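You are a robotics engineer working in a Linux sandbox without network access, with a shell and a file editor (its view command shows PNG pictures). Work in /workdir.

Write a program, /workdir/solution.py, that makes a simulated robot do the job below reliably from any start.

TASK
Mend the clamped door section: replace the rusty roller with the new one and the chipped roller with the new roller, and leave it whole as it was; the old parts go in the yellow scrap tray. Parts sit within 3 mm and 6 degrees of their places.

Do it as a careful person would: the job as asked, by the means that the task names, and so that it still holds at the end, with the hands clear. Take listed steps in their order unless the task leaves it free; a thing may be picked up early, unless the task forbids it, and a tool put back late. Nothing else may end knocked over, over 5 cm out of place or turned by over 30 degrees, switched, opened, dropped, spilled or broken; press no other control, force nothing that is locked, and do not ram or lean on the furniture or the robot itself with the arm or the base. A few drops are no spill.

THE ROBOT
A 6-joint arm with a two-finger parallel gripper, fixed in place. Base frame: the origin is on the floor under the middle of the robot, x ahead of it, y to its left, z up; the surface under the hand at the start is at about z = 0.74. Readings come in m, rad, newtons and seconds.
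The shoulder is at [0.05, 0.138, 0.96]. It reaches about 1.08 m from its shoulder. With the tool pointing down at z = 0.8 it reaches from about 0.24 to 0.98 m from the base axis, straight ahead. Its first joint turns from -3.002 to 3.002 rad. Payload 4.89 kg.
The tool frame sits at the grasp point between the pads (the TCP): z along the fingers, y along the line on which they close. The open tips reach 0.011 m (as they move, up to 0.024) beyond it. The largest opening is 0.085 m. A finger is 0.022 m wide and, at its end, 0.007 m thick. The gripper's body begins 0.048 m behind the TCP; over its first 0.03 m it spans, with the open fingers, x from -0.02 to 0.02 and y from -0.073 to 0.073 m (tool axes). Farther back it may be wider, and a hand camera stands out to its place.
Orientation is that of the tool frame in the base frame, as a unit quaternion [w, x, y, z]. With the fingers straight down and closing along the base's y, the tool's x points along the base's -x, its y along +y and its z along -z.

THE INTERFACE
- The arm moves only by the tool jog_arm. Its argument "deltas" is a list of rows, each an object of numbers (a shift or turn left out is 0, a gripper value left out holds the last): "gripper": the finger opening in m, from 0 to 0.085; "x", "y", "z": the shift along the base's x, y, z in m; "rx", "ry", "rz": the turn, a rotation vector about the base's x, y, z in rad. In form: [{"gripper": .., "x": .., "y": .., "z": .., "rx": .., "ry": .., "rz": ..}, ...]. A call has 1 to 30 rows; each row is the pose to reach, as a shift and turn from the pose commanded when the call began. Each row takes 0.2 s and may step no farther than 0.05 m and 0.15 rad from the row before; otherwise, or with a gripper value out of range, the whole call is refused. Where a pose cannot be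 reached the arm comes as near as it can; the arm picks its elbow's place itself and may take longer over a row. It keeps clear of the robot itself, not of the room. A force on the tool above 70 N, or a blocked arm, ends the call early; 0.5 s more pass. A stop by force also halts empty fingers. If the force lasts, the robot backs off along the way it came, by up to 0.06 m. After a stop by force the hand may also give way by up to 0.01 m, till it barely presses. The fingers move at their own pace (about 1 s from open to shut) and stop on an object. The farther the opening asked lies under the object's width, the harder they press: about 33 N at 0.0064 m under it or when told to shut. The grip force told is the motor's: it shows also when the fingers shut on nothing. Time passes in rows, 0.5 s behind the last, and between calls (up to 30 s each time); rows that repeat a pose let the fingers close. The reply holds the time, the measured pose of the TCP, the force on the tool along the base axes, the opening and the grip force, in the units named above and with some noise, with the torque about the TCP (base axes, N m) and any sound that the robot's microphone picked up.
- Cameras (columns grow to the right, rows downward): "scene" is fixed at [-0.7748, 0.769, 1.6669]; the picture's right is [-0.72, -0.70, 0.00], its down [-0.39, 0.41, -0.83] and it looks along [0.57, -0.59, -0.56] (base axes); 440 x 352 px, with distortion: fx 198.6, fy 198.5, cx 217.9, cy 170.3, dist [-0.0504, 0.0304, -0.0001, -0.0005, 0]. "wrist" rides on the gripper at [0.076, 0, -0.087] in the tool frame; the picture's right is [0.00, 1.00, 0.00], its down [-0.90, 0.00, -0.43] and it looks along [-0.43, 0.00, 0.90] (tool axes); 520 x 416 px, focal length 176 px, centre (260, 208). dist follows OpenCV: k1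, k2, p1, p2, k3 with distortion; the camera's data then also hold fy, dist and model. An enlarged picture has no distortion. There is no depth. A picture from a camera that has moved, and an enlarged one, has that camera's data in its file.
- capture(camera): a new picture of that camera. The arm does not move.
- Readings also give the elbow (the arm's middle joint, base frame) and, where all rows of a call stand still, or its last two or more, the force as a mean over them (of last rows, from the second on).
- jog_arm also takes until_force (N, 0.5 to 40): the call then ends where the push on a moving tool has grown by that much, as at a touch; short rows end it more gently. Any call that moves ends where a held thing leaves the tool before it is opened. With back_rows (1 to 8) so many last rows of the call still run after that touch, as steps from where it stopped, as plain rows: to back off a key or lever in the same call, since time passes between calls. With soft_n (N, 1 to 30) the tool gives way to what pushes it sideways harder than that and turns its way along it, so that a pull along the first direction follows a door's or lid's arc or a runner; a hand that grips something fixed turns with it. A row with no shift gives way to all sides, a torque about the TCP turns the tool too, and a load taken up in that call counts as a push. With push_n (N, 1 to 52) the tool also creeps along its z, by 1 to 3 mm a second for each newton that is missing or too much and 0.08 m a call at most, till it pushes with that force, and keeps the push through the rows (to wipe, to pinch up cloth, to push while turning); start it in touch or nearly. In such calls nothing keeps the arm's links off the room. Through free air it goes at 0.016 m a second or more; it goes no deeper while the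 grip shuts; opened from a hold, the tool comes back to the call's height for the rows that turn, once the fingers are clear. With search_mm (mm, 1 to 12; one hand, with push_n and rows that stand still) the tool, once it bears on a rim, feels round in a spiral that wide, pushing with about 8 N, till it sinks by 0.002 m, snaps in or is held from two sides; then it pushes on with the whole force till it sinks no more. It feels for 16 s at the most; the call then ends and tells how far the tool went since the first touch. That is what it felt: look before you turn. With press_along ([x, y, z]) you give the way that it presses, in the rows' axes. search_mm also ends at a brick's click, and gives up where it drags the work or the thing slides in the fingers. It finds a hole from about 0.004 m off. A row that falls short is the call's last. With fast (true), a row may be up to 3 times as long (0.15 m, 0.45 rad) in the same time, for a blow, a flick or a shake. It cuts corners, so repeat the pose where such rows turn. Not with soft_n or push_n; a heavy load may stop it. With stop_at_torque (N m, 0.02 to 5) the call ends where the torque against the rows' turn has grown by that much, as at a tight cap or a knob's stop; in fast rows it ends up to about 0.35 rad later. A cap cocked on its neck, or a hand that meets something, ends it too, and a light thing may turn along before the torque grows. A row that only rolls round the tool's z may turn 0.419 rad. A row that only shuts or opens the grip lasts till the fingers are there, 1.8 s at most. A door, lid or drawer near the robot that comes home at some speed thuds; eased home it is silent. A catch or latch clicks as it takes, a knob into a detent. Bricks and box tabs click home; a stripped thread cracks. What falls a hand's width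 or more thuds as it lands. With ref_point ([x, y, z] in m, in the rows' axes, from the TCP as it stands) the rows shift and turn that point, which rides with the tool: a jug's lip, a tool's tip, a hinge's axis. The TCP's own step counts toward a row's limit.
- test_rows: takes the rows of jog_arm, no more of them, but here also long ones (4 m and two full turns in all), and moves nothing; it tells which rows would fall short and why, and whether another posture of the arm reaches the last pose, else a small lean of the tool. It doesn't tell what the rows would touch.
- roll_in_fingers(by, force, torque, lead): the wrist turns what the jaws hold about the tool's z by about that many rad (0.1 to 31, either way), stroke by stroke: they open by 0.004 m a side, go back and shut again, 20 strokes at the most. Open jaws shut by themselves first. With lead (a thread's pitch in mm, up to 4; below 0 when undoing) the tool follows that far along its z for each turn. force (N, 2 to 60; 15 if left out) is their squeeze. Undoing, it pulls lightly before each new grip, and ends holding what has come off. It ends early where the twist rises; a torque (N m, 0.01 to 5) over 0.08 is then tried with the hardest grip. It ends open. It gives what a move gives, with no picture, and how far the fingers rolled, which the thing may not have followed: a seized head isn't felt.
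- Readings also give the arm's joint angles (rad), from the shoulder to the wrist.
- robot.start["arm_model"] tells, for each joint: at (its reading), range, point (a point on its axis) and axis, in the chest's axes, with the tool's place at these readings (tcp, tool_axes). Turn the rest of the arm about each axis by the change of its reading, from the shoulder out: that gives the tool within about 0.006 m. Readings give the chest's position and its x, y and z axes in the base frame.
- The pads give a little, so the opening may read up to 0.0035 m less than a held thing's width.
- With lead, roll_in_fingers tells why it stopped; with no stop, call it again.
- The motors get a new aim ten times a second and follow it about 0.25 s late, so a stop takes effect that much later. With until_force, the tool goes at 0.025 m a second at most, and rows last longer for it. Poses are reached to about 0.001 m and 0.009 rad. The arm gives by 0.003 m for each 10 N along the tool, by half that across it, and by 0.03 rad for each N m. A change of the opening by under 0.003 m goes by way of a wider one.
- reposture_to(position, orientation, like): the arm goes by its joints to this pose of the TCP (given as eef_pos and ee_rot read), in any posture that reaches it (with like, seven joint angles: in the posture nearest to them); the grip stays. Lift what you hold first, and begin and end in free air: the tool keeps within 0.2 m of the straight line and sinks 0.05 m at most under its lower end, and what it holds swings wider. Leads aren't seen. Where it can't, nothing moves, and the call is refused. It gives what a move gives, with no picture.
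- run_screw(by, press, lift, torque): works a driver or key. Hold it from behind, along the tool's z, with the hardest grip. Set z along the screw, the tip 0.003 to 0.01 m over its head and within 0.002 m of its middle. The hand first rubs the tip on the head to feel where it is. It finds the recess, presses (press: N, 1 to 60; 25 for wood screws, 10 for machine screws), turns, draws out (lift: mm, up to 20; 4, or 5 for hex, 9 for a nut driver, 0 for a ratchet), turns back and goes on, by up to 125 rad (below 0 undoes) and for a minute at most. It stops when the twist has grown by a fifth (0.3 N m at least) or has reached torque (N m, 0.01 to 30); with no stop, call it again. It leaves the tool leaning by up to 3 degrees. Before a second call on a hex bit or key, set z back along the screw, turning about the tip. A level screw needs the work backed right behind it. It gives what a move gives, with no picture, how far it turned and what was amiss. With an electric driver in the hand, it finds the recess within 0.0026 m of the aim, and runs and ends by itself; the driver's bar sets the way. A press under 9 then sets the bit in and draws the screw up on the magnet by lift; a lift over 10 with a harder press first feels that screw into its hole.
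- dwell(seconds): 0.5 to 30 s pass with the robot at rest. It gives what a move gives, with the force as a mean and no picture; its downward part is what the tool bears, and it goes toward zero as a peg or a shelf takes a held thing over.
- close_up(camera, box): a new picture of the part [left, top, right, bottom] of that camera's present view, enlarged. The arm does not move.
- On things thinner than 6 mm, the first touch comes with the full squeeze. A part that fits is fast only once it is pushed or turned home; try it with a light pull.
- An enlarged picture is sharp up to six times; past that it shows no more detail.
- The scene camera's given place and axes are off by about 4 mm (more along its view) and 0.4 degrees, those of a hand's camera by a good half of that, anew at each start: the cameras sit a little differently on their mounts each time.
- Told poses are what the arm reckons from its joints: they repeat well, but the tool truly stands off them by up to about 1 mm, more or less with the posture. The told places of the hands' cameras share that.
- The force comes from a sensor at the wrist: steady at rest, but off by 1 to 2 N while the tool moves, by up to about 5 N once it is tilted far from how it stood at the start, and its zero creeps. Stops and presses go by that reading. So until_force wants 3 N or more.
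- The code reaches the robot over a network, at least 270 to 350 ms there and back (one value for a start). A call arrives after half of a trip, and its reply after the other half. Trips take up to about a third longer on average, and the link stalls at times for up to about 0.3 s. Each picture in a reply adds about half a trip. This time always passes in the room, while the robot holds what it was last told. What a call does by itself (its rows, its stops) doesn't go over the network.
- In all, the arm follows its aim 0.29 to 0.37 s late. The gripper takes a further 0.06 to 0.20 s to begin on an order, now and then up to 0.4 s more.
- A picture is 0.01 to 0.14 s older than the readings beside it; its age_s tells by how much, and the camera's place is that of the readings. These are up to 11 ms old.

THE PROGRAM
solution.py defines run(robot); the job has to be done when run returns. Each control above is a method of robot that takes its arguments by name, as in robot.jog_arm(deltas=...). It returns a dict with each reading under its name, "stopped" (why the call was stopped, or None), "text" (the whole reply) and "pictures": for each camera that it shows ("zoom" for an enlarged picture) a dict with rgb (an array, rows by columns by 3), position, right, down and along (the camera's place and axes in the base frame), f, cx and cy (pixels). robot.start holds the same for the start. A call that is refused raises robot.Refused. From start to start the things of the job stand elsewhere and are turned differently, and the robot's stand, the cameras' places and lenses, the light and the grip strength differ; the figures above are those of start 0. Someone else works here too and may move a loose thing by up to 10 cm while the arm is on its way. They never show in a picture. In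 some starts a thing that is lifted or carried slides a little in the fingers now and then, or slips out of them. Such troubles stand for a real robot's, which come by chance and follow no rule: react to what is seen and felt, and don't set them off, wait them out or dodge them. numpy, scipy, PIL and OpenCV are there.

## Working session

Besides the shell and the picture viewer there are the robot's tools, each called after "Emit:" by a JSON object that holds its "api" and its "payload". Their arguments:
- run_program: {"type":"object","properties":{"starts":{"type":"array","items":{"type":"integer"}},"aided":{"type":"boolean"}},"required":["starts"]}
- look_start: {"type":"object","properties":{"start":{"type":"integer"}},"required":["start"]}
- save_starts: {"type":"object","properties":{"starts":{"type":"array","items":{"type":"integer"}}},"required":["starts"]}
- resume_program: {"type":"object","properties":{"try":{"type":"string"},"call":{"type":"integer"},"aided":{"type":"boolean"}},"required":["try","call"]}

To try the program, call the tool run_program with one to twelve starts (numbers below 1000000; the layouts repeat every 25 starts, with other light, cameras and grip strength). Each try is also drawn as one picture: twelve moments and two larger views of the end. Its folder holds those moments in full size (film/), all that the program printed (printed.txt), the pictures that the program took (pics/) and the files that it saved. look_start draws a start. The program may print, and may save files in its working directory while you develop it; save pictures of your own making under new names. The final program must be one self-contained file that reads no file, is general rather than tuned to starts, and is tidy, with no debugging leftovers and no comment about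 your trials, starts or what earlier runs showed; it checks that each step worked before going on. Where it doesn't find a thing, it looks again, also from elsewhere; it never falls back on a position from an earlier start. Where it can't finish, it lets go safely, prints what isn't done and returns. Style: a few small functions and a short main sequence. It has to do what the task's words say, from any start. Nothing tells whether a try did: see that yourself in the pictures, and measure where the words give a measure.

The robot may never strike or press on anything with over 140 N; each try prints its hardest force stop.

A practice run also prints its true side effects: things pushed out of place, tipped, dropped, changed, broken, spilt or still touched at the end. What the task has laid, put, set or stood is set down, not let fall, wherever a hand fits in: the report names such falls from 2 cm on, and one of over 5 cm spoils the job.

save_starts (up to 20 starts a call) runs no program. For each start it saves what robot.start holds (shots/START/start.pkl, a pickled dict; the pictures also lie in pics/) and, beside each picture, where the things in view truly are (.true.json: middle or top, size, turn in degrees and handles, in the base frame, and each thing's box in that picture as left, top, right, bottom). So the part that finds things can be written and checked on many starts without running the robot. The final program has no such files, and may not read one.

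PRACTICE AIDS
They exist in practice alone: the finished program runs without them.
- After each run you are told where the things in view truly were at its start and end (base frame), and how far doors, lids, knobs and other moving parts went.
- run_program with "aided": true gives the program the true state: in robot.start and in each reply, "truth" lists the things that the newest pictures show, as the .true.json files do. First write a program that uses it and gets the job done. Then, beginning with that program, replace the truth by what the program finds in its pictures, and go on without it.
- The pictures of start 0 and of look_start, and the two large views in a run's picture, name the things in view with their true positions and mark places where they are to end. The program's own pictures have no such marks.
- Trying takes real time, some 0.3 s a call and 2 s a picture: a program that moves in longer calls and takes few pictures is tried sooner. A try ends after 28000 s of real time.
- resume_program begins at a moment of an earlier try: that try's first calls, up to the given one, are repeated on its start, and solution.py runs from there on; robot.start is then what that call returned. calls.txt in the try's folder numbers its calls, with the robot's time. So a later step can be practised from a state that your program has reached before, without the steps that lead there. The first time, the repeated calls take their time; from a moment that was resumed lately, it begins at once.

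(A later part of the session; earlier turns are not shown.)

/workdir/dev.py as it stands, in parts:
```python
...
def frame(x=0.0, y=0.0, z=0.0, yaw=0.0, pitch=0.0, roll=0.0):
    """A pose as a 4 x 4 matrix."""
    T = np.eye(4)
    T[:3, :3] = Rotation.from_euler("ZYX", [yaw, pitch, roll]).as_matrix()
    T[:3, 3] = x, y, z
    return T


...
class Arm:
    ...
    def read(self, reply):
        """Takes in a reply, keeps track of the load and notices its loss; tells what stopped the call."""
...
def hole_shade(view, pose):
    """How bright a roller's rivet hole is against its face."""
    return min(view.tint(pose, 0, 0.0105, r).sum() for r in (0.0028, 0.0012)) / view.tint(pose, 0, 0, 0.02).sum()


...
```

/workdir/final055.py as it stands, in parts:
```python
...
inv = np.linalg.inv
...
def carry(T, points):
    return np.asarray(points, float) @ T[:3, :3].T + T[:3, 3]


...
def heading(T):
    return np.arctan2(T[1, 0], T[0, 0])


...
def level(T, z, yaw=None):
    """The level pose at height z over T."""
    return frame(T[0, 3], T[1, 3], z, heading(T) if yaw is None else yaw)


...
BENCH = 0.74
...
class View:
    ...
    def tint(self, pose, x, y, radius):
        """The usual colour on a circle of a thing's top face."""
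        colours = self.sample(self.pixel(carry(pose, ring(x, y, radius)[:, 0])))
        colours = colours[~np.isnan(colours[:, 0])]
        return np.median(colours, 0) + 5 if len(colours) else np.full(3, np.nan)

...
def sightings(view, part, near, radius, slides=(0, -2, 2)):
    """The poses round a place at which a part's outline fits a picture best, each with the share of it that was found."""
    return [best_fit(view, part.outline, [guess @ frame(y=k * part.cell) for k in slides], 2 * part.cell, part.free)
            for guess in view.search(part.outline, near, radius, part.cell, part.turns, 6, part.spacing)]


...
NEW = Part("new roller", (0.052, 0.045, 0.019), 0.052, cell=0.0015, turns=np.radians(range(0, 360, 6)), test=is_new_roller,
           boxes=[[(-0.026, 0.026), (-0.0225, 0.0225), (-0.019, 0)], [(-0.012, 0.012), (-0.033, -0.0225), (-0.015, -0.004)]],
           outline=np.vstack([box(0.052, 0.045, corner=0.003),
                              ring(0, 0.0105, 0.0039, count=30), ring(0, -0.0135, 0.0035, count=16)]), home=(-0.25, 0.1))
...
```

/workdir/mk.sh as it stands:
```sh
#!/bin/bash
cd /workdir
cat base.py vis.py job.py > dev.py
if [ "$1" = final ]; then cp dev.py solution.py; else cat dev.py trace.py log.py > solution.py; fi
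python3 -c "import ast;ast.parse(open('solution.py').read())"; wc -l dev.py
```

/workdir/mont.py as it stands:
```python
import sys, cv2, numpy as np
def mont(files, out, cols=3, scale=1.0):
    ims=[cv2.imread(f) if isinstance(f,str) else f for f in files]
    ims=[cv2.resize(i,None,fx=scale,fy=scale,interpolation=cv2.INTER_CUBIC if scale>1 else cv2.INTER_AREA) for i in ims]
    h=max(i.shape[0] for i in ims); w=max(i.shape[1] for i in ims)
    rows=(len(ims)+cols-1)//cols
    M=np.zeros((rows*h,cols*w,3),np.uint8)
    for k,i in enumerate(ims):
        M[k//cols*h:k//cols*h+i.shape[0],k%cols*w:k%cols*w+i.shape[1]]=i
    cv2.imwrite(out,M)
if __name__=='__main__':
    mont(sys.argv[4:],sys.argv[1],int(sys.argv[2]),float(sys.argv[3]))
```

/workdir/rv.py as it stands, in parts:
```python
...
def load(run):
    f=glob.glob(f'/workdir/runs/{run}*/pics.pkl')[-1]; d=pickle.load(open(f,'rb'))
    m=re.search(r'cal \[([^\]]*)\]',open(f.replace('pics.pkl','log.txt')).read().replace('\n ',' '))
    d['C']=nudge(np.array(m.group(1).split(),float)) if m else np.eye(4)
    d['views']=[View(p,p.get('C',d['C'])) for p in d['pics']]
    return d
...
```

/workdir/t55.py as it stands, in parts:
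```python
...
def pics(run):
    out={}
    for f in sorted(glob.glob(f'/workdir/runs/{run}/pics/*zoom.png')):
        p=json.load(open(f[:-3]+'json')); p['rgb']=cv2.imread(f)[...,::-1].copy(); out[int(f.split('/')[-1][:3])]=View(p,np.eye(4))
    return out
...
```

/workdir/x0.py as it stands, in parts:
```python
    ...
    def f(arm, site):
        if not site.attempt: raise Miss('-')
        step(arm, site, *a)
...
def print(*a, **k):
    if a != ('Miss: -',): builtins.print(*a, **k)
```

```bash
cd /workdir && cat t68.py; echo ------; cat t66.py; echo ------; cat e16.py; echo -----; cat x0.py; echo ----; cat trace.py; echo ----; cat log.py; cat lg.sh; cat ed.py
```

```text
from rv import *
import glob, collections, multiprocessing as mp, final055 as old
cv2.setNumThreads(1)
def work(run):
    try: d=load(run)
    except Exception: return []
    D=d['D']; out=[]
    ks=[k for k,P in enumerate(d['pics']) if P.get('truth') and not P.get('load') and P['T'][2,3]>0.98 and k>7 and 220<d['views'][k].f<500]
    for k in ks[::max(1,len(ks)//14)]:
        v=d['views'][k]; P=d['pics'][k]
        near=level(P['T'],BENCH+0.019,heading(D))
        S=sightings(v,replace(NEW,free=range(6)),near,0.22); S3=sightings(v,NEW,near,0.22)
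        for part,op in ((NEW,old.NEW),(RUSTY,old.RUSTY),(CHIPPED,old.CHIPPED)):
            T=[t for t in P['truth'] if t['name']==part.name and 'centre' in t]
            for mode,SS,pp in (('6',S,part),('3',S3,part),('old',S3,op)):
                got=[(p,s) for p,s in SS if s>pp.share and pp.test(v,p)]
                for p,s in got:
                    if not any(np.linalg.norm(p[:2,3]-t['centre'][:2])<0.02 for t in T):
                        n=min((t for t in P['truth'] if 'centre' in t),key=lambda t:np.linalg.norm(p[:2,3]-t['centre'][:2]))
                        out.append(('FP',mode,part.name,run,k,round(s,2),n['name'],np.round(carry(inv(D),p[:3,3]),2).tolist()))
                for t in T:
                    c=carry(inv(D),t['centre'])
                    if t['centre'][2]<0.77 and np.linalg.norm(near[:2,3]-t['centre'][:2])<0.12 and (t['tilt']<45 or t['tilt']>135) and c[1]<-0.06:
                        e=min([np.linalg.norm(p[:2,3]-t['centre'][:2]) for p,s in got]+[1])
                        out.append(('hit' if e<0.02 else 'miss',mode,part.name,'flat' if t['tilt'] in(0,1,179,180) else 'tilt',e))
    return out
if __name__=='__main__':
    runs=[f.split('/')[1] for f in sorted(glob.glob('runs/0[345]*/pics.pkl'))]
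    with mp.Pool(8) as p: R=sum(p.map(work,runs,1),[])
    c=collections.Counter((r[2][:3],r[3],r[1],r[0]) for r in R if r[0]!='FP')
    for key in sorted({k[:3] for k in c}): print(key,c[key+('hit',)],c[key+('miss',)],'err %.4f'%np.percentile([r[4] for r in R if r[0]=='hit' and (r[2][:3],r[3],r[1])==key]+[0],95))
    print(collections.Counter((r[1],r[2]) for r in R if r[0]=='FP'))
    for r in [r for r in R if r[0]=='FP' and r[1]=='6'][:14]: print(r[2:])
------
from rv import *
import dev
def cases(runs):
    for run in runs:
        d=load(run); D=d['D']
        for k,(v,P) in enumerate(zip(d['views'],d['pics'])):
            if P['load'] or not P['truth'] or not P['solids'] or v.f>600: continue
            for t in P['truth']:
                if t['name'] in ('new roller','rusty roller','chipped roller') and 8<t['tilt']<172 and t['centre'][2]<0.78:
                    if np.linalg.norm(P['T'][:2,3]-t['centre'][:2])<0.1 and P['T'][2,3]>1: yield run,k,v,P,t,D
if __name__=='__main__':
  for run,k,v,P,t,D in cases(['059_start117','059_start101','059_start105']):
    if k>60 and k%3: continue
    near=frame(*t['centre'][:2],BENCH+0.019,heading(D))
    part={'n':NEW,'c':CHIPPED,'r':RUSTY}[t['name'][0]]
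    slope,ticks=strange_edges(v,near,0.25,P['solids'],0.007)
    edges=slope>0.1
    labels,count=ndimage.label(ndimage.binary_dilation(edges,iterations=2)); out=[]
    for l in range(1,count+1):
        patch=edges&(labels==l); pts=ticks[np.argwhere(patch)[:,::-1]]
        if np.hypot(*pts.T).min()<0.03:
            (x,y),sides,turn=cv2.minAreaRect(pts.astype(np.float32)); out.append(np.round(1000*np.sort(sides)).tolist())
    s=max(sightings(v,part,near,0.03),key=lambda s:s[1])
    s6=max(sightings(v,replace(part,free=(0,1,2,3,4,5)),near,0.03),key=lambda s:s[1])
    print(run[-3:],k,t['name'][0],t['tilt'],out,'%.2f'%s[1],part.test(v,s[0]),'%.2f'%s6[1],part.test(v,s6[0]),[o.name for o in (NEW,RUSTY,CHIPPED) if o.name!=part.name and spot(v,o,near,0.02) is not None])
------

def again(arm, site, roller, pocket):
    let_go(arm, site); take_loose_roller(arm, site, roller, pocket)

def leave(arm, pose):
    part = arm.load; goal = pose @ inv(arm.hold)
    travel(arm, frame(0, 0, 0.03) @ goal)
    arm.feel(frame(z=-0.015) @ goal, 3, 0.0015)
    arm.release(); arm.grip(0.085)
    arm.go(arm.aim @ frame(z=-0.06)); arm.rise(CLEAR + 0.04)
    part.upset = True

def run(robot):
    arm, site = setup(robot); D = site.door
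    rng = np.random.default_rng(int(abs(D[0, 3] * 1e6))); U = rng.uniform
    insist(arm, site, park_strip)
    end = site.ends[rng.integers(2)]; kind = rng.integers(3)
    roller = end.worn if kind else end.new
    locate(arm, site, site.tray)
    if kind:
        insist(arm, site, park_rivet, end)
        take(arm, end.worn, WHEEL_GRIP); pull(arm, end.pocket @ frame(y=-0.045) @ inv(arm.hold), 0.003); arm.rise(CLEAR)
    elif not insist(arm, site, again, roller, end.pocket): return
    for k in range(5):
        S = site.strip.pose
        x = [U(-0.19, -0.165), U(-0.1, 0.1), U(0.165, 0.19), U(-0.15, 0.15), U(-0.15, 0.15)][k]
        y = [U(0.02, 0.034), U(0.02, 0.034), U(0.02, 0.034), U(0.008, 0.02), U(0.04, 0.045)][k]
        yaw = rng.choice([-1, 1]) * U(0.5, 1.0) + rng.choice([0, np.pi / 2, -np.pi / 2])
        try: leave(arm, level(S @ frame(x, y, 0, yaw), BENCH + 0.021))
        except Miss as m:
            print('setup', m); let_go(arm, site); arm.release()
        note('== drop', k); n = _S['n']; _S['tag'] = k
        print(k, 'pic', len(_S['pics']), nearest(arm, site, roller.name, roller.pose), end=' ')
        roller.pose = frame(*U(-0.06, 0.06, 2)) @ roller.pose
        site.strip.pose = S @ frame(U(-0.01, 0.01), U(-0.012, 0.012), 0, U(-0.06, 0.06))
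        if not after_slip(arm, site, again, roller, end.pocket): return
        print('  calls', _S['n'] - n)
    let_go(arm, site)
-----

def setup(robot):
    arm = Arm(robot)
    ends = [SimpleNamespace(worn=replace(w), new=replace(NEW), rivet=replace(RIVET), scrap=0) for w in (RUSTY, CHIPPED)]
    site = SimpleNamespace(ends=ends, strip=replace(STRIP), tray=replace(TRAY), block=replace(BLOCK), face=None, strays=[])
    site.things = [site.strip, site.tray, site.block] + [part for end in ends for part in (end.worn, end.new, end.rivet)]
    site.attempt = 0
    survey(arm, site)
    _S['site'] = site
    return arm, site

def drop(arm, shift, rows=5, lead=3):
    """Opens the fingers while moving: they are open after about `lead` rows."""
    d = [dict(zip('xyz', map(float, np.array(shift) * (k + 1)))) for k in range(rows)]
    d[max(0, lead - 2)]['gripper'] = min(0.085, arm.width + 0.03)
    part, arm.load = arm.load, None
    arm.read(arm.robot.jog_arm(deltas=d)); arm.aim = arm.pose
    part.pose = arm.pose @ arm.hold; part.upset = True; arm.losses.append(part.pose)

def state(arm, D, name):
    T = arm.robot.capture(camera='scene')['truth'] + arm.robot.capture(camera='wrist')['truth']
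    return sorted({(t['tilt'], tuple(np.round(carry(inv(D), t['centre']), 3).tolist()), round(t['yaw'] - np.degrees(heading(D)))) for t in T if t['name'] == name})


def nearest(arm, site, name, near):
    arm.rise(CLEAR + 0.04); arm.hover(level(near, BENCH, heading(site.door)), 0.3)
    T = [t for t in arm.robot.capture(camera='wrist')['truth'] if t['name'] == name]
    if not T: return None
    t = min(T, key=lambda t: np.linalg.norm(np.array(t['centre'])[:2] - near[:2, 3]) + (name == 'push rivet' and t['tilt'] == 0))
    return (*np.round(1000 * carry(inv(level(site.door, BENCH)), t['centre'])).astype(int).tolist(), 'yaw', round(t['yaw'] - np.degrees(heading(site.door))), 'tilt', t['tilt'])


def after_slip(arm, site, step, *a):
    def f(arm, site):
        if not site.attempt: raise Miss('-')
        step(arm, site, *a)
    return insist(arm, site, f)

import builtins
def print(*a, **k):
    if a != ('Miss: -',): builtins.print(*a, **k)
----
_TRACE = 'find_door locate calibrate measure seen_hold free_place covered tray_place take set_down take_strip relocate_strip take_standing_rivet lay_strip_flat flip_strip lay_ready drag drag_clear flip_roller lies_face_down has_room take_loose_roller take_fallen_rivet find_rivet draw_rivet push_rivet let_go survey park_strip park_rivet scrap_roller insert_roller refit_rivet refit_strip'.split()
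----


# ================= development harness =================
import time as _time, traceback as _tb, pickle as _pk
_LOG = open('log.txt', 'w'); _S = {'D': np.eye(4), 'n': 0, 'depth': 0, 'pics': [], 'arm': None, 'true': {}}
def _p(T):
    E = inv(_S['D']) @ T
    return '(%.4f %.4f %.4f y%.1f)' % (*E[:3, 3], np.degrees(heading(E)))
def _fmt(x):
    if isinstance(x, np.ndarray) and x.shape == (4, 4): return _p(x) if x[2, 3] > 0.5 else 'rel' + _fmt(np.r_[x[:3, 3]]) + 'lean%.0f' % np.degrees(np.arccos(min(1, abs(x[2, 2]))))
    if isinstance(x, np.ndarray): return np.array2string(x, precision=4, suppress_small=True) if x.size < 10 else '..'
    if isinstance(x, float): return '%.4f' % x
    if hasattr(x, 'name'): return x.name + ('' if x.pose is None else _p(x.pose))
    if isinstance(x, (tuple, list)): return '[' + ' '.join(map(_fmt, x)) + ']' if len(x) < 7 else '[..]'
    return str(x) if isinstance(x, (str, int, bool, type(None), np.bool_)) else '.'
def note(*a):
    print('  ' * _S['depth'] + ' '.join(map(_fmt, a)), file=_LOG, flush=True)
def _true(r, radius):
    return [f"{t['name'][:7]}{_p(frame(*t.get('centre', t.get('top')), np.radians(t.get('yaw', 0))))}t{t.get('tilt')}" for t in r.get('truth') or []
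            if t.get('tilt') is not None and np.linalg.norm(np.array(t.get('centre', t.get('top'))) - _S['tcp']) < radius]
class _Proxy:
    def __init__(s, r): s._r = r; s.start = r.start; s.Refused = r.Refused
    def __getattr__(s, name):
        def call(**k):
            r = getattr(s._r, name)(**k); _S['n'] += 1; arm = _S['arm']
            if name in ('close_up', 'capture'):
                pic = list(r['pictures'].values())[0]
                _S['pics'].append(dict(pic, n=_S['n'], T=arm.pose, C=arm.correction, truth=r.get('truth'), load=arm.load and arm.load.name, hold=arm.hold, solids=_S.get('site') and solids(_S['site']), tag=_S.get('tag')))
                note(f"#{_S['n']} pic{len(_S['pics'])-1}", *_true(r, 0.1))
                if arm.load and r.get('truth'):
                    P = arm.load.pose
                    near = [t for t in r['truth'] if t.get('tilt') is not None and t['name'].endswith(arm.load.name[-5:]) and np.linalg.norm(np.array(t['centre']) - P[:3, 3]) < 0.04]
                    for t in near: note('HELD', t['name'], carry(inv(P), t['centre']) + [0, 0, arm.load.size[2] / 2], 'tilt', t['tilt'], 'want %.0f' % np.degrees(np.arccos(min(1, P[2, 2]))))
            elif 'eef_pos' in r:
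                T = frame(*r['eef_pos']); T[:3, :3] = Rotation.from_quat(np.roll(r['ee_rot'], -1)).as_matrix(); _S['tcp'] = T[:3, 3]
                F = _S['D'][:3, :3].T @ r['force']
                extra = {a: b for a, b in r.items() if a not in _S['keys'] and not a.startswith(('joints allow', 'stop', 'mean', 'heard')) and a not in ('stopped', 'text', 'pictures', 'truth')}
                snd = [l for l in r['text'].splitlines() if 'sound' in l.lower() or 'hear' in l.lower()]
                note(f"#{_S['n']} t{r['clock']:.0f}", name[:3], len(k.get('deltas', [])), *[f'{a}={b}' for a, b in k.items() if a != 'deltas'], T @ inv(DOWN), 'lean%.0f' % np.degrees(np.arccos(min(1, -T[2, 2]))),
                     'F(%.1f %.1f %.1f)' % tuple(F), 'w%.4f' % r['gripper_width'], (r['stopped'] or '')[:48], *snd, 'EXTRA ' + str(extra) if extra else '')
            return r
        return call
def _wrap(f, name, quiet=False):
    def g(*a, **k):
        if not quiet: note('>', name, *[x for x in a if _fmt(x) != '.'])
        _S['depth'] += 1
        try: r = f(*a, **k)
        except Exception as e:
            _S['depth'] -= 1; note('!', name, repr(e)); raise
        _S['depth'] -= 1
        if name == 'find_door': _S['D'] = level(r, 0)
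        if name == 'measure' and a[1] is DOOR: note('door moved by', r[0]); _S['D'] = level(r[0], 0)
        if name == 'calibrate': note('cal', np.r_[a[0].correction[:3, 3], rotvec(a[0].correction)])
        if r is not None: note('<', name, r)
        return r
    return g
for _n in _TRACE: globals()[_n] = _wrap(globals()[_n], _n, _n in ('fit', 'covered', 'seen_hold', 'loose_grip'))
_fit = fit
def fit(views, outline, pose, reach=0.004, free=(0, 1, 5)):
    r = _fit(views, outline, pose, reach, free)
    import sys as _sys
    if _sys._getframe(1).f_code.co_name != '<genexpr>': note('< fit', r)
    return r
best_fit = _wrap(best_fit, 'best_fit', True)
_init, _feel = Arm.__init__, Arm.feel
def _init2(self, robot): _S['arm'] = self; _init(self, robot)
def _feel2(self, goal, force, step=0.002):
    if self.load and force != 6 and force != 35 and self.robot.start.get('truth') is not None: self.zoom(self.pose @ frame(z=0.025), 0.04)
    return _feel(self, goal, force, step)
Arm.__init__, Arm.feel = _init2, _feel2
_run = run
def run(robot):
    _S['keys'] = set(robot.start); _S['tcp'] = np.array(robot.start['eef_pos'])
    try: _run(_Proxy(robot))
    except Exception: note(_tb.format_exc()); print('CRASH', _tb.format_exc()[-70:].splitlines()[-1])
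    _pk.dump({'pics': _S['pics'], 'D': _S['D']}, open('pics.pkl', 'wb'))
#!/bin/bash
# lg.sh run from to
awk "/$2/,/$3/" runs/$1/log.txt | grep -v "< fit\|< best_fit" | sed 's/new roller/NR/g; s/  */ /g; s/until_force/uf/' | cut -c1-${W:-130}
def sub(s,a,c):
    assert s.count(a)==1,(s.count(a),a); return s.replace(a,c)
def between(s,a,z,c):
    i=s.index(a); k=s.index(z,i); return s[:i]+c+s[k:]
```

```bash
cd /workdir && ./mk.sh final >/dev/null; cp final055.py solution.py; cat rv.py; cat > t69.py <<'EOF'
from rv import *
import glob, pickle, multiprocessing as mp
cv2.setNumThreads(1)
def work(run):
    try: d=load(run)
    except Exception: return []
    D=d['D']; out=[]
    ks=[k for k,P in enumerate(d['pics']) if P.get('truth') and not P.get('load') and P['T'][2,3]>0.98 and k>7 and 220<d['views'][k].f<500]
    tilted=[k for k in ks if any('roller' in t['name'] and 'centre' in t and 8<(t.get('tilt') or 0)<172 and t['centre'][2]<0.775 and np.linalg.norm(d['pics'][k]['T'][:2,3]-t['centre'][:2])<0.12 for t in d['pics'][k]['truth'])]
    for k in sorted(set(ks[::max(1,len(ks)//6)]+tilted[::max(1,len(tilted)//10)])):
        v=d['views'][k]; P=d['pics'][k]
        near=level(P['T'],BENCH+0.019,heading(D))
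        T=[t for t in P['truth'] if 'centre' in t]
        if not T: continue
        R=[]
        for mode,part in (('6',replace(NEW,free=range(6))),('3',NEW)):
            for p,s in sightings(v,part,near,0.22):
                if s<0.5: continue
                n=min(T,key=lambda t:np.linalg.norm(p[:2,3]-t['centre'][:2]))
                R.append(dict(mode=mode,pose=p,share=s,name=n['name'],dist=np.linalg.norm(p[:2,3]-n['centre'][:2]),tilt=n.get('tilt'),z=n['centre'][2],
                   face=v.tint(p,0,0,0.02),axle=v.tint(p,0,-0.0135,0.0015),h28=v.tint(p,0,0.0105,0.0028),h12=v.tint(p,0,0.0105,0.0012),at=carry(inv(D),p[:3,3])))
        out.append(dict(run=run,k=k,near=near,D=D,med=np.median(v.rgb,(0,1)),truth=[t for t in T if 'roller' in t['name']],S=R))
    return out
if __name__=='__main__':
    runs=[f.split('/')[1] for f in sorted(glob.glob('runs/0[345]*/pics.pkl'))]
    print(len(runs),flush=True)
    with mp.Pool(2) as p: R=sum(p.map(work,runs,1),[])
    pickle.dump(R,open('sight.pkl','wb')); print(len(R))
EOF
OMP_NUM_THREADS=1 OPENBLAS_NUM_THREADS=1 timeout 570 python3 t69.py
```

```text
from dev import *
import pickle,glob,re
from mont import mont
def load(run):
    f=glob.glob(f'/workdir/runs/{run}*/pics.pkl')[-1]; d=pickle.load(open(f,'rb'))
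    m=re.search(r'cal \[([^\]]*)\]',open(f.replace('pics.pkl','log.txt')).read().replace('\n ',' '))
    d['C']=nudge(np.array(m.group(1).split(),float)) if m else np.eye(4)
    d['views']=[View(p,p.get('C',d['C'])) for p in d['pics']]
    return d
def draw(v,items=(),label=''):
    im=v.rgb[...,::-1].astype(np.uint8).copy()
    for k,(o,P) in enumerate(items):
        for x,y in v.pixel(carry(P,o[:,0])):
            if abs(x)<3000 and abs(y)<3000: cv2.circle(im,(int(round(x)),int(round(y))),1,[(0,0,255),(0,255,0),(255,0,0)][k%3],-1)
    im=im[::-1,::-1].copy(); cv2.putText(im,str(label),(5,18),0,0.6,(255,0,255),2); return im
if __name__=='__main__':
    import sys
    d=load(sys.argv[1]); ks=list(map(int,sys.argv[2:])) or range(len(d['views']))
    ims=[draw(d['views'][k],label=k) for k in ks]
    mont(ims,'v/m.png',3 if len(ims)<10 else 4 if len(ims)<17 else 7,1 if len(ims)<10 else 0.75 if len(ims)<17 else 0.45)
68
```

```bash
cd /workdir && ls -la sight.pkl 2>&1; pkill -f t69.py; OMP_NUM_THREADS=1 OPENBLAS_NUM_THREADS=1 python3 t69.py
```

```text
ls: cannot access 'sight.pkl': No such file or directory
68
Still running in the background as job /tmp/bash_jobs.1000/8cb815f982d0 (pid 14983).
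```

```bash
cd /workdir && cat /tmp/bash_jobs.1000/8cb815f982d0/stdout; cat > t70.py <<'EOF'
from dev import *
import pickle, collections
R=pickle.load(open('sight.pkl','rb'))
rows=[]
for r in R:
    for s in r['S']:
        f=s['face']; hs=min(s['h28'].sum(),s['h12'].sum())/f.sum(); warm=(s['axle'][0]/s['axle'][2])/(f[0]/f[2])
        isnew=f.max()<1.4*f.min() and hs<0.62 and 1.5<warm<3
        p=s['pose']
        s.update(hs=hs,hs28=s['h28'].sum()/f.sum(),warm=warm,isnew=isnew,bright=f.sum()/r['med'].sum(),rb=f[0]/f[2],lean=np.degrees(np.arccos(min(1,p[2,2]))),dz=p[2,3]-r['near'][2,3],run=r['run'],k=r['k'],
          label=s['name'] if s['dist']<0.02 and 'roller' in s['name'] else '-')
        rows.append(s)
def q(v): return np.round(np.percentile(v,[0,5,25,50,75,95,100]),2) if len(v) else None
for mode in '63':
  for kind in ('rusty','chipped'):
    c=[s for s in rows if s['mode']==mode and s['share']>0.78 and s['hs']<0.8 and (s['rb']>1.4)==(kind=='rusty') and not s['isnew']]
    for lab,sel in (('true flat',lambda s:s['label'].startswith(kind) and not 8<s['tilt']<172),('true tilt',lambda s:s['label'].startswith(kind) and 8<s['tilt']<172),('other roller',lambda s:s['label']!='-' and not s['label'].startswith(kind)),('none',lambda s:s['label']=='-')):
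        v=[s for s in c if sel(s)]
        print(mode,kind,lab,len(v))
        if v:
          for key in ('share','bright','hs','hs28','rb','warm','lean','dz'): print('     ',key,q([s[key]*(1000 if key=='dz' else 1) for s in v]))
EOF
python3 t70.py
```

```text
ls: cannot access 'sight.pkl': No such file or directory
68
604
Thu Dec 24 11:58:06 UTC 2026
6 rusty true flat 55
      share [0.85 0.87 0.93 0.95 0.96 0.98 0.98]
      bright [0.37 0.39 0.43 0.44 0.45 0.46 0.49]
      hs [0.13 0.2  0.23 0.27 0.32 0.41 0.54]
      hs28 [0.2  0.27 0.33 0.41 0.46 0.49 0.54]
      rb [1.67 1.82 1.97 2.04 2.13 2.25 2.26]
      warm [0.9  0.92 0.93 0.94 0.95 0.99 1.  ]
      lean [0.11 0.27 0.73 1.55 2.17 4.64 7.6 ]
      dz [-3.89 -2.45 -1.1   3.24  5.28  8.29 11.73]
6 rusty true tilt 11
      share [0.79 0.79 0.85 0.88 0.94 0.94 0.94]
      bright [0.46 0.46 0.47 0.48 0.49 0.49 0.49]
      hs [0.14 0.19 0.24 0.27 0.28 0.39 0.4 ]
      hs28 [0.27 0.33 0.43 0.43 0.47 0.58 0.59]
      rb [2.14 2.15 2.18 2.21 2.24 2.26 2.26]
      warm [0.89 0.9  0.92 0.94 0.97 0.99 0.99]
      lean [ 0.57  0.92  2.46  5.66  9.27 12.24 14.25]
      dz [-0.77  3.04 11.83 19.16 19.47 20.32 20.85]
6 rusty other roller 0
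6 rusty none 19
      share [0.78 0.78 0.78 0.8  0.84 0.85 0.87]
      bright [0.39 0.54 0.63 0.66 0.68 0.72 0.79]
      hs [0.16 0.17 0.19 0.21 0.34 0.69 0.79]
      hs28 [0.16 0.17 0.21 0.24 0.37 0.8  0.83]
      rb [1.43 1.71 1.82 1.99 2.08 2.37 4.09]
      warm [0.68 0.84 0.9  0.93 0.96 1.03 1.05]
      lean [ 0.41  1.59  3.61  5.01  8.88 17.45 17.96]
      dz [-39.58 -37.3  -19.12 -13.05   3.33  14.37  23.36]Traceback (most recent call last):
  File "/workdir/t70.py", line 18, in <module>
    v=[s for s in c if sel(s)]
                       ~~~^^^
  File "/workdir/t70.py", line 17, in <lambda>
    for lab,sel in (('true flat',lambda s:s['label'].startswith(kind) and not 8<s['tilt']<172),('true tilt',lambda s:s['label'].startswith(kind) and 8<s['tilt']<172),('other roller',lambda s:s['label']!='-' and not s['label'].startswith(kind)),('none',lambda s:s['label']=='-')):
                                                                              ^^^^^^^^^^^^^^^
TypeError: '<' not supported between instances of 'int' and 'NoneType'
```

```bash
cd /workdir && sed -i "s/8<s\['tilt'\]<172/8<(s['tilt'] or 0)<172/g" t70.py && python3 t70.py | tail -n +29
```

```text
6 chipped true flat 25
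      share [0.78 0.78 0.79 0.91 0.94 0.95 0.96]
      bright [0.4  0.43 0.46 0.48 0.58 0.6  0.62]
      hs [0.13 0.14 0.23 0.37 0.49 0.58 0.78]
      hs28 [0.16 0.21 0.4  0.46 0.51 0.68 0.78]
      rb [0.86 0.86 0.89 0.93 0.99 1.09 1.22]
      warm [0.88 0.92 0.96 1.   1.01 1.02 1.03]
      lean [ 0.27  0.57  1.55  2.59  4.31 13.67 15.15]
      dz [-12.52  -8.4   -0.38   3.34   7.7   19.48  21.16]
6 chipped true tilt 13
      share [0.78 0.8  0.89 0.91 0.94 0.95 0.95]
      bright [0.37 0.38 0.39 0.39 0.4  0.42 0.45]
      hs [0.17 0.18 0.2  0.21 0.23 0.45 0.77]
      hs28 [0.28 0.3  0.34 0.36 0.44 0.65 0.85]
      rb [0.88 0.96 1.01 1.02 1.02 1.03 1.03]
      warm [1.   1.01 1.01 1.01 1.02 1.03 1.03]
      lean [ 3.66  4.78 13.91 15.95 17.62 19.47 19.84]
      dz [-17.17  -9.89   3.32   7.87   9.46  10.74  11.59]
6 chipped other roller 37
      share [0.78 0.8  0.95 0.98 0.99 0.99 1.  ]
      bright [0.47 0.69 0.77 0.85 1.2  1.46 1.48]
      hs [0.19 0.21 0.3  0.36 0.41 0.6  0.63]
      hs28 [0.19 0.24 0.48 0.62 0.64 0.68 0.73]
      rb [0.89 0.9  0.91 0.97 1.05 1.11 1.12]
      warm [0.94 1.17 1.4  1.45 1.47 1.5  1.5 ]
      lean [ 0.2   1.02  1.99  3.03  3.79 10.48 14.12]
      dz [-11.41  -4.68  -2.32  -0.07   2.73   5.7   10.99]
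6 chipped none 76
      share [0.78 0.79 0.8  0.82 0.84 0.87 0.92]
      bright [0.25 0.26 0.35 0.79 0.88 0.94 1.15]
      hs [0.07 0.15 0.24 0.48 0.69 0.77 0.79]
      hs28 [0.09 0.16 0.41 0.68 0.79 1.75 2.03]
      rb [0.84 0.85 0.95 1.01 1.1  1.28 1.36]
      warm [nan nan nan nan nan nan nan]
      lean [ 0.19  1.12  2.28  3.79  5.69  8.93 11.76]
      dz [-23.58 -16.65  -6.54  -0.97   6.07  16.65  27.34]
3 rusty true flat 55
      share [0.83 0.87 0.93 0.95 0.96 0.98 0.98]
      bright [0.38 0.39 0.43 0.44 0.45 0.46 0.49]
      hs [0.13 0.19 0.23 0.27 0.33 0.41 0.51]
      hs28 [0.2  0.27 0.33 0.41 0.45 0.49 0.51]
      rb [1.66 1.82 1.97 2.04 2.14 2.24 2.28]
      warm [0.9  0.92 0.93 0.93 0.95 0.98 1.  ]
      lean [0. 0. 0. 0. 0. 0. 0.]
      dz [0. 0. 0. 0. 0. 0. 0.]
3 rusty true tilt 3
      share [0.78 0.79 0.8  0.82 0.85 0.87 0.87]
      bright [0.48 0.48 0.48 0.48 0.48 0.48 0.48]
      hs [0.24 0.24 0.25 0.26 0.33 0.39 0.4 ]
      hs28 [0.38 0.39 0.41 0.43 0.45 0.47 0.47]
      rb [2.18 2.18 2.18 2.19 2.19 2.19 2.19]
      warm [0.95 0.95 0.96 0.98 0.98 0.98 0.98]
      lean [0. 0. 0. 0. 0. 0. 0.]
      dz [0. 0. 0. 0. 0. 0. 0.]
3 rusty other roller 0
3 rusty none 4
      share [0.8  0.8  0.8  0.82 0.85 0.87 0.87]
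      bright [0.33 0.34 0.37 0.51 0.65 0.7  0.71]
      hs [0.41 0.41 0.42 0.55 0.7  0.77 0.79]
      hs28 [0.41 0.41 0.45 0.63 0.8  0.82 0.83]
      rb [1.44 1.45 1.47 1.74 2.05 2.15 2.18]
      warm [0.68 0.73 0.93 1.01 1.05 1.14 1.16]
      lean [0. 0. 0. 0. 0. 0. 0.]
      dz [0. 0. 0. 0. 0. 0. 0.]
3 chipped true flat 17
      share [0.79 0.8  0.91 0.94 0.94 0.95 0.97]
      bright [0.4  0.42 0.44 0.46 0.48 0.51 0.58]
      hs [0.13 0.13 0.14 0.26 0.37 0.5  0.6 ]
      hs28 [0.13 0.19 0.3  0.42 0.46 0.6  0.61]
      rb [0.87 0.89 0.93 0.94 0.99 1.04 1.06]
      warm [0.97 0.98 1.   1.01 1.02 1.06 1.19]
      lean [0. 0. 0. 0. 0. 0. 0.]
      dz [0. 0. 0. 0. 0. 0. 0.]
3 chipped true tilt 5
      share [0.79 0.79 0.8  0.8  0.84 0.89 0.9 ]
      bright [0.38 0.39 0.39 0.39 0.39 0.4  0.4 ]
      hs [0.2  0.2  0.21 0.21 0.24 0.25 0.25]
      hs28 [0.34 0.36 0.43 0.44 0.45 0.46 0.47]
      rb [1.02 1.02 1.02 1.02 1.02 1.03 1.03]
      warm [1.   1.   1.   1.01 1.01 1.02 1.02]
      lean [0. 0. 0. 0. 0. 0. 0.]
      dz [0. 0. 0. 0. 0. 0. 0.]
3 chipped other roller 33
      share [0.78 0.79 0.95 0.98 0.99 0.99 1.  ]
      bright [0.47 0.72 0.82 1.09 1.32 1.46 1.48]
      hs [0.19 0.21 0.29 0.34 0.4  0.61 0.79]
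      hs28 [0.19 0.23 0.57 0.61 0.65 0.7  0.85]
      rb [0.89 0.9  0.91 0.96 1.05 1.11 1.12]
      warm [0.93 1.23 1.42 1.47 1.49 1.5  1.86]
      lean [0. 0. 0. 0. 0. 0. 0.]
      dz [0. 0. 0. 0. 0. 0. 0.]
3 chipped none 59
      share [0.78 0.78 0.8  0.81 0.83 0.86 0.87]
      bright [0.26 0.27 0.36 0.8  0.89 0.94 1.19]
      hs [0.07 0.16 0.38 0.59 0.7  0.78 0.8 ]
      hs28 [0.09 0.16 0.49 0.68 0.79 1.74 1.93]
      rb [0.83 0.85 0.92 1.   1.05 1.29 1.32]
      warm [nan nan nan nan nan nan nan]
      lean [0. 0. 0. 0. 0. 0. 0.]
      dz [0. 0. 0. 0. 0. 0. 0.]
```

```bash
cd /workdir && cat > t71.py <<'EOF'
exec(open('t70.py').read().split("for mode in '63'")[0])
tilt=lambda s:8<(s['tilt'] or 0)<172
print('NEW candidates')
for mode in '63':
    c=[s for s in rows if s['mode']==mode and s['share']>0.55 and s['hs']<0.75 and s['face'].max()<1.4*s['face'].min() and 1.15<s['warm']<3]
    for lab,sel in (('true flat',lambda s:s['label'].startswith('new') and not tilt(s)),('true tilt',lambda s:s['label'].startswith('new') and tilt(s)),('other',lambda s:not s['label'].startswith('new'))):
        v=[s for s in c if sel(s)]
        print(mode,lab,len(v))
        for key in ('share','bright','hs','warm'): print('     ',key,q([s[key] for s in v]))
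        if lab=='other':
            for s in sorted(v,key=lambda s:-s['warm'])[:12]: print('        ',s['run'],s['k'],s['name'],*['%s %.2f'%(k,s[k]) for k in ('dist','share','bright','hs','warm')],np.round(s['at'],2))
lo=[s for s in rows if s['mode']=='3' and s['label'].startswith('new') and s['share']>0.85 and s['warm']<1.55]
print(collections.Counter(s['run'] for s in lo))
print(q([s['warm'] for s in lo]))
EOF
python3 t71.py
```

```text
NEW candidates
6 true flat 273
      share [0.57 0.89 0.97 0.99 1.   1.   1.  ]
      bright [0.58 0.73 0.86 1.04 1.22 1.43 1.58]
      hs [0.05 0.19 0.26 0.29 0.33 0.4  0.73]
      warm [1.22 1.44 1.65 1.81 1.91 2.01 2.13]
6 true tilt 32
      share [0.66 0.71 0.77 0.81 0.89 0.98 0.99]
      bright [0.75 0.77 0.81 0.87 0.89 0.96 1.37]
      hs [0.03 0.27 0.31 0.35 0.38 0.46 0.5 ]
      warm [1.47 1.51 1.7  1.78 1.82 1.94 1.98]
6 other 15
      share [0.59 0.61 0.69 0.77 0.8  0.84 0.84]
      bright [0.32 0.35 0.42 0.49 0.76 0.93 1.17]
      hs [0.19 0.2  0.28 0.42 0.58 0.63 0.64]
      warm [1.16 1.17 1.22 1.38 1.55 2.02 2.08]
         052_start119 29 rusty roller dist 0.02 share 0.62 bright 0.83 hs 0.40 warm 2.08 [ 0.05 -0.17  0.76]
         052_start119 49 rusty roller dist 0.02 share 0.65 bright 0.82 hs 0.42 warm 1.99 [ 0.05 -0.17  0.77]
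         045_start209 11 rusty roller wheel dist 0.02 share 0.73 bright 0.50 hs 0.57 warm 1.69 [-0.16 -0.04  0.77]
         045_start209 27 rusty roller wheel dist 0.02 share 0.77 bright 0.49 hs 0.63 warm 1.58 [-0.16 -0.04  0.77]
         059_start117 155 push rivet dist 0.07 share 0.59 bright 0.71 hs 0.40 warm 1.52 [0.12 0.06 0.77]
         045_start209 42 rusty roller wheel dist 0.01 share 0.78 bright 0.49 hs 0.60 warm 1.43 [-0.16 -0.03  0.76]
         045_start209 12 rusty roller wheel dist 0.01 share 0.73 bright 0.47 hs 0.64 warm 1.41 [-0.16 -0.04  0.76]
         045_start209 52 rusty roller wheel dist 0.01 share 0.84 bright 0.47 hs 0.63 warm 1.38 [-0.16 -0.03  0.76]
         034_start174 10 rusty roller dist 0.09 share 0.84 bright 0.32 hs 0.22 warm 1.27 [-0.1   0.05  0.77]
         030_start164 279 leaflet dist 0.16 share 0.63 bright 1.17 hs 0.34 warm 1.24 [-0.09  0.3   0.75]
         033_start170 22 rusty roller wheel dist 0.01 share 0.72 bright 0.47 hs 0.45 warm 1.22 [-0.16 -0.02  0.77]
         045_start203 177 leaflet dist 0.10 share 0.83 bright 0.83 hs 0.50 warm 1.22 [-0.1   0.28  0.77]
3 true flat 273
      share [0.6  0.88 0.97 0.99 1.   1.   1.  ]
      bright [0.59 0.74 0.86 1.04 1.22 1.43 1.58]
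      hs [0.05 0.19 0.26 0.29 0.33 0.4  0.75]
      warm [1.23 1.47 1.65 1.8  1.91 2.02 2.14]
3 true tilt 32
      share [0.61 0.63 0.65 0.7  0.77 0.82 0.92]
      bright [0.76 0.77 0.81 0.86 0.89 0.96 1.38]
      hs [0.09 0.28 0.32 0.39 0.42 0.49 0.54]
      warm [1.33 1.36 1.62 1.7  1.79 1.93 1.99]
3 other 22
      share [0.56 0.61 0.64 0.71 0.76 0.79 0.8 ]
      bright [0.34 0.36 0.45 0.53 0.8  0.93 1.03]
      hs [0.18 0.2  0.41 0.5  0.6  0.69 0.7 ]
      warm [1.15 1.16 1.17 1.23 1.42 1.96 1.98]
         052_start119 49 rusty roller dist 0.02 share 0.64 bright 0.82 hs 0.42 warm 1.98 [ 0.05 -0.17  0.76]
         052_start119 29 rusty roller dist 0.02 share 0.62 bright 0.83 hs 0.40 warm 1.97 [ 0.05 -0.17  0.76]
         045_start209 11 rusty roller wheel dist 0.01 share 0.70 bright 0.52 hs 0.55 warm 1.76 [-0.16 -0.04  0.76]
         045_start209 27 rusty roller wheel dist 0.01 share 0.74 bright 0.51 hs 0.61 warm 1.68 [-0.16 -0.04  0.76]
         059_start117 155 push rivet dist 0.08 share 0.56 bright 0.70 hs 0.41 warm 1.49 [0.12 0.06 0.76]
         045_start209 12 rusty roller wheel dist 0.01 share 0.79 bright 0.47 hs 0.63 warm 1.43 [-0.16 -0.04  0.76]
         043_start112 74 new roller wheel dist 0.12 share 0.63 bright 0.73 hs 0.70 warm 1.39 [-0.05  0.07  0.76]
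         045_start209 52 rusty roller wheel dist 0.01 share 0.76 bright 0.47 hs 0.61 warm 1.36 [-0.16 -0.03  0.76]
         032_start163 57 leaflet dist 0.19 share 0.73 bright 0.57 hs 0.69 warm 1.36 [0.07 0.06 0.76]
         034_start174 10 rusty roller dist 0.10 share 0.80 bright 0.34 hs 0.22 warm 1.29 [-0.09  0.06  0.76]
         045_start203 177 leaflet dist 0.10 share 0.79 bright 0.84 hs 0.49 warm 1.25 [-0.1   0.28  0.76]
         033_start170 22 rusty roller dist 0.01 share 0.68 bright 0.46 hs 0.46 warm 1.21 [-0.16 -0.01  0.76]
Counter({'059_start112': 6, '044_start112': 4, '032_start157': 3, '036_start175': 3, '052_start104': 3, '034_start174': 2, '037_start175': 2, '051_start100': 2, '053_start104': 2, '030_start163': 1, '037_start177': 1, '040_start105': 1, '041_start110': 1, '042_start112': 1, '042_start124': 1, '043_start112': 1, '045_start200': 1, '045_start207': 1, '046_start207': 1, '051_start117': 1, '054_start104': 1, '059_start117': 1})
[1.23 1.24 1.44 1.48 1.5  1.53 1.54]
```

```bash
cd /workdir && cat > t72.py <<'EOF'
exec(open('t70.py').read().split("for mode in '63'")[0])
tilt=lambda s:8<(s['tilt'] or 0)<172
def old(s): return s['share']>0.78 and s['hs28']<0.8 and not (s['face'].max()<1.4*s['face'].min() and s['hs28']<0.62 and 1.5<s['warm']<3)
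rules={'old':('3',old),
 'now':('6',lambda s:s['share']>0.78 and s['hs']<0.8 and not s['isnew']),
 'a':('6',lambda s:s['share']>0.8 and s['hs']<0.62 and s['warm']<1.2),
 'b':('6',lambda s:s['share']>0.84 and s['hs']<0.62 and s['warm']<1.2),
 'c':('6',lambda s:s['share']>0.8 and s['hs']<0.62 and s['warm']<1.2 and 0.33<s['bright']<0.6),
 'd':('6',lambda s:s['share']>0.83 and s['hs']<0.62 and s['warm']<1.2 and 0.33<s['bright']<0.6),
 'e':('6',lambda s:s['share']>0.85 and s['hs']<0.62 and s['warm']<1.2),
 'f':('6',lambda s:s['share']>0.8 and s['hs']<0.62 and s['warm']<1.2 and s['dz']>-0.006),
 'g':('6',lambda s:s['share']>0.83 and s['hs']<0.62 and s['warm']<1.2 and s['dz']>-0.006),
}
for kind in ('rusty','chipped'):
  for name,(mode,f) in rules.items():
    c=[s for s in rows if s['mode']==mode and f(s) and (s['rb']>1.4)==(kind=='rusty')]
    n=collections.Counter('tilt' if s['label'].startswith(kind) and tilt(s) else 'flat' if s['label'].startswith(kind) else 'other' if s['label']!='-' else 'none' for s in c)
    print(kind,name,dict(sorted(n.items())))
f=rules['a'][1]
for s in rows:
    if s['mode']=='6' and f(s) and s['share']>0.83 and (s['label']=='-' or s['label'][0]=='n'): print(s['run'],s['k'],s['name'],*['%s %.2f'%(k,s[k]) for k in ('dist','share','bright','hs','warm','rb','lean')],'dz %.3f'%s['dz'],np.round(s['at'],2))
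EOF
python3 t72.py
```

```text
rusty old {'flat': 55, 'none': 3, 'tilt': 3}
rusty now {'flat': 55, 'none': 19, 'tilt': 11}
rusty a {'flat': 55, 'none': 6, 'tilt': 9}
rusty b {'flat': 55, 'none': 4, 'tilt': 9}
rusty c {'flat': 55, 'tilt': 9}
rusty d {'flat': 55, 'tilt': 9}
rusty e {'flat': 54, 'none': 2, 'tilt': 8}
rusty f {'flat': 55, 'none': 1, 'tilt': 9}
rusty g {'flat': 55, 'tilt': 9}
chipped old {'flat': 17, 'none': 47, 'other': 38, 'tilt': 5}
chipped now {'flat': 25, 'none': 76, 'other': 37, 'tilt': 13}
chipped a {'flat': 18, 'none': 27, 'other': 1, 'tilt': 12}
chipped b {'flat': 15, 'none': 7, 'tilt': 11}
chipped c {'flat': 18, 'none': 3, 'tilt': 12}
chipped d {'flat': 15, 'none': 1, 'tilt': 11}
chipped e {'flat': 15, 'none': 5, 'tilt': 11}
chipped f {'flat': 17, 'none': 17, 'other': 1, 'tilt': 11}
chipped g {'flat': 15, 'none': 6, 'tilt': 10}
032_start161 16 end block dist 0.00 share 0.87 bright 0.25 hs 0.21 warm 0.98 rb 0.94 lean 6.15 dz -0.006 [-0.47  0.02  0.75]
032_start163 54 end block dist 0.02 share 0.92 bright 0.26 hs 0.20 warm 0.96 rb 1.07 lean 6.77 dz -0.023 [-0.48  0.02  0.74]
032_start167 20 new roller dist 0.13 share 0.83 bright 0.36 hs 0.39 warm 1.00 rb 1.22 lean 3.52 dz -0.010 [-0.16  0.01  0.75]
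033_start169 26 new roller wheel dist 0.07 share 0.84 bright 0.30 hs 0.39 warm 1.01 rb 1.31 lean 4.92 dz -0.007 [-0.17  0.02  0.75]
033_start169 34 new roller dist 0.08 share 0.83 bright 0.32 hs 0.46 warm 0.99 rb 1.28 lean 5.39 dz -0.001 [-0.17  0.01  0.76]
034_start171 18 new roller dist 0.15 share 0.84 bright 0.64 hs 0.21 warm 0.96 rb 1.84 lean 2.51 dz -0.023 [-0.32 -0.06  0.74]
034_start172 26 new roller wheel dist 0.13 share 0.84 bright 0.67 hs 0.20 warm 0.91 rb 2.00 lean 17.39 dz -0.018 [-0.3  -0.05  0.74]
041_start110 67 rusty roller wheel dist 0.14 share 0.85 bright 0.68 hs 0.17 warm 1.02 rb 1.99 lean 8.46 dz -0.017 [-0.3  -0.06  0.74]
043_start118 155 new roller wheel dist 0.12 share 0.84 bright 0.85 hs 0.07 warm 1.01 rb 1.00 lean 9.66 dz -0.024 [-0.06  0.08  0.74]
044_start118 39 new roller wheel dist 0.12 share 0.86 bright 0.97 hs 0.39 warm 1.01 rb 1.00 lean 3.87 dz 0.005 [-0.07  0.06  0.76]
045_start207 30 push rivet dist 0.04 share 0.85 bright 0.64 hs 0.19 warm 0.90 rb 2.09 lean 10.82 dz -0.021 [-0.35 -0.05  0.74]
045_start209 11 push rivet dist 0.09 share 0.86 bright 0.78 hs 0.42 warm 0.97 rb 0.84 lean 1.28 dz -0.000 [-0.1   0.06  0.76]
045_start209 12 push rivet dist 0.10 share 0.84 bright 0.90 hs 0.55 warm 0.96 rb 0.85 lean 1.25 dz -0.003 [0.1  0.07 0.76]
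046_start207 39 push rivet dist 0.05 share 0.87 bright 0.66 hs 0.21 warm 0.93 rb 2.08 lean 5.01 dz -0.029 [-0.35 -0.05  0.73]
048_start100 70 push rivet dist 0.09 share 0.89 bright 1.04 hs 0.39 warm 0.98 rb 0.96 lean 3.40 dz -0.003 [0.1  0.06 0.76]
```

```bash
cd /workdir && cat > t73.py <<'EOF'
from rv import *
import glob,collections
R=pickle.load(open('sight.pkl','rb'))
by=collections.defaultdict(list)
for r in R: by[r['run']].append(r)
close=[]
for run in sorted(by):
    d=load(run)
    for r in by[run]:
        v=d['views'][r['k']]; r['pc']=np.percentile(v.rgb.sum(2),[50,60,70,80])
    for k,(v,P) in enumerate(zip(d['views'],d['pics'])):
        if v.f>500 and P.get('truth') and not P.get('load'):
            for t in P['truth']:
                if t['name'] in('rusty roller','chipped roller') and 'centre' in t and t['centre'][2]<0.755 and np.linalg.norm(P['T'][:3,3]-t['centre'])<0.075 and not 8<(t.get('tilt') or 0)<172:
                    g=frame(*t['centre'][:2],BENCH+0.019,heading(d['D']))
                    S=sightings(v,NEW,g,0.02)
                    p,s=max(S,key=lambda s:s[1])
                    f=v.tint(p,0,0,0.02); a=v.tint(p,0,-0.0135,0.0015)
                    close.append((run,k,t['name'][:3],round(s,2),'hs %.2f'%hole_shade(v,p),'warm %.2f'%((a[0]/a[2])/(f[0]/f[2])),'rb %.2f'%(f[0]/f[2]),np.round(f.sum()/np.percentile(v.rgb.sum(2),[50,60,70,80]),2)))
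pickle.dump(R,open('sight.pkl','wb'))
for c in close: print(*c)
EOF
time python3 t73.py
```

```text
035_start173 18 rus 0.6 hs 0.97 warm 0.91 rb 1.95 [0.71 0.62 0.56 0.53]
035_start173 21 rus 0.6 hs 0.48 warm 0.86 rb 2.09 [0.48 0.43 0.4  0.39]
036_start176 30 rus 0.49 hs 0.76 warm 1.14 rb 1.91 [0.47 0.42 0.4  0.39]
037_start175 35 chi 0.67 hs 1.08 warm 0.93 rb 0.95 [0.53 0.48 0.45 0.43]
037_start175 63 chi 0.58 hs 0.96 warm 0.99 rb 0.93 [0.53 0.44 0.37 0.33]
037_start175 66 chi 0.5 hs 0.35 warm 0.78 rb 1.18 [0.99 0.9  0.86 0.83]
037_start176 35 chi 0.61 hs 1.11 warm 1.00 rb 1.02 [0.56 0.51 0.48 0.45]
037_start176 62 chi 0.44 hs 0.13 warm 0.92 rb 1.12 [0.84 0.75 0.7  0.67]
037_start177 31 chi 0.47 hs 1.06 warm 1.03 rb 0.89 [0.56 0.5  0.46 0.43]
037_start177 59 chi 0.53 hs 0.87 warm 0.99 rb 0.89 [0.63 0.52 0.41 0.36]
037_start177 64 chi 0.4 hs 0.91 warm 1.03 rb 0.87 [0.52 0.45 0.39 0.35]
037_start177 67 chi 0.33 hs 2.00 warm 1.01 rb 0.89 [0.51 0.42 0.36 0.34]
046_start209 23 rus 0.61 hs 0.45 warm 1.10 rb 1.75 [0.48 0.39 0.36 0.34]
052_start104 23 rus 0.58 hs 0.86 warm 1.03 rb 2.22 [0.52 0.46 0.42 0.39]
052_start104 32 rus 0.54 hs 0.84 warm 1.17 rb 2.15 [0.49 0.42 0.39 0.37]
052_start104 37 rus 0.6 hs 0.76 warm 1.34 rb 1.73 [0.66 0.56 0.5  0.46]
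052_start118 24 rus 0.49 hs 1.05 warm 1.06 rb 1.95 [0.45 0.41 0.37 0.35]
052_start118 33 rus 0.51 hs 0.83 warm 1.08 rb 2.02 [0.5  0.43 0.39 0.38]
052_start118 41 rus 0.5 hs 0.56 warm 1.04 rb 2.14 [0.49 0.42 0.39 0.38]
052_start118 50 rus 0.5 hs 0.86 warm 1.05 rb 2.02 [0.49 0.42 0.38 0.38]
052_start118 58 rus 0.5 hs 0.55 warm 1.01 rb 2.02 [0.49 0.42 0.39 0.38]
052_start118 67 rus 0.49 hs 0.77 warm 1.06 rb 2.04 [0.48 0.42 0.38 0.38]
052_start118 75 rus 0.53 hs 0.69 warm 1.02 rb 2.02 [0.51 0.44 0.4  0.39]
052_start119 57 rus 0.47 hs 0.32 warm 1.10 rb 1.95 [0.53 0.45 0.43 0.42]
052_start119 66 rus 0.5 hs 0.48 warm 1.05 rb 2.04 [0.52 0.44 0.4  0.39]
052_start119 74 rus 0.48 hs 0.56 warm 1.12 rb 2.00 [0.49 0.42 0.39 0.38]
052_start119 83 rus 0.52 hs 0.81 warm 1.14 rb 1.79 [0.51 0.44 0.41 0.39]
052_start119 97 rus 0.52 hs 0.52 warm 1.08 rb 1.88 [0.52 0.44 0.42 0.41]
052_start119 106 rus 0.47 hs 0.35 warm 1.11 rb 2.00 [0.53 0.45 0.42 0.4 ]
052_start119 114 rus 0.51 hs 0.97 warm 1.00 rb 2.08 [0.52 0.44 0.41 0.38]
052_start136 51 rus 0.4 hs 0.79 warm 0.98 rb 2.04 [0.5  0.44 0.39 0.37]
052_start136 60 rus 0.35 hs 0.86 warm 1.09 rb 1.88 [0.53 0.45 0.4  0.38]
052_start136 68 rus 0.36 hs 0.88 warm 1.13 rb 2.03 [0.5  0.41 0.37 0.36]
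053_start104 22 rus 0.54 hs 0.88 warm 1.16 rb 2.16 [0.47 0.4  0.36 0.33]
053_start104 31 rus 0.54 hs 0.92 warm 1.21 rb 2.10 [0.48 0.41 0.37 0.35]
053_start107 24 rus 0.4 hs 0.83 warm 1.05 rb 1.96 [0.5  0.43 0.4  0.38]
053_start107 33 rus 0.45 hs 0.90 warm 0.97 rb 2.25 [0.44 0.38 0.35 0.33]
053_start107 46 rus 0.36 hs 0.87 warm 0.98 rb 2.25 [0.56 0.5  0.46 0.44]
053_start107 49 rus 0.36 hs 0.47 warm 1.03 rb 2.32 [0.51 0.43 0.4  0.39]
053_start107 58 rus 0.53 hs 0.97 warm 1.13 rb 2.18 [0.44 0.38 0.34 0.33]
053_start107 70 rus 0.37 hs 0.58 warm 1.02 rb 2.34 [0.51 0.44 0.4  0.39]
053_start107 79 rus 0.41 hs 0.79 warm 1.07 rb 2.08 [0.52 0.44 0.4  0.39]
053_start107 87 rus 0.43 hs 0.56 warm 1.08 rb 2.22 [0.48 0.4  0.36 0.35]
059_start101 150 chi 0.36 hs 1.90 warm 1.02 rb 0.98 [0.47 0.44 0.42 0.41]
real	0m23.783s
user	0m15.978s
sys	0m5.446s
```

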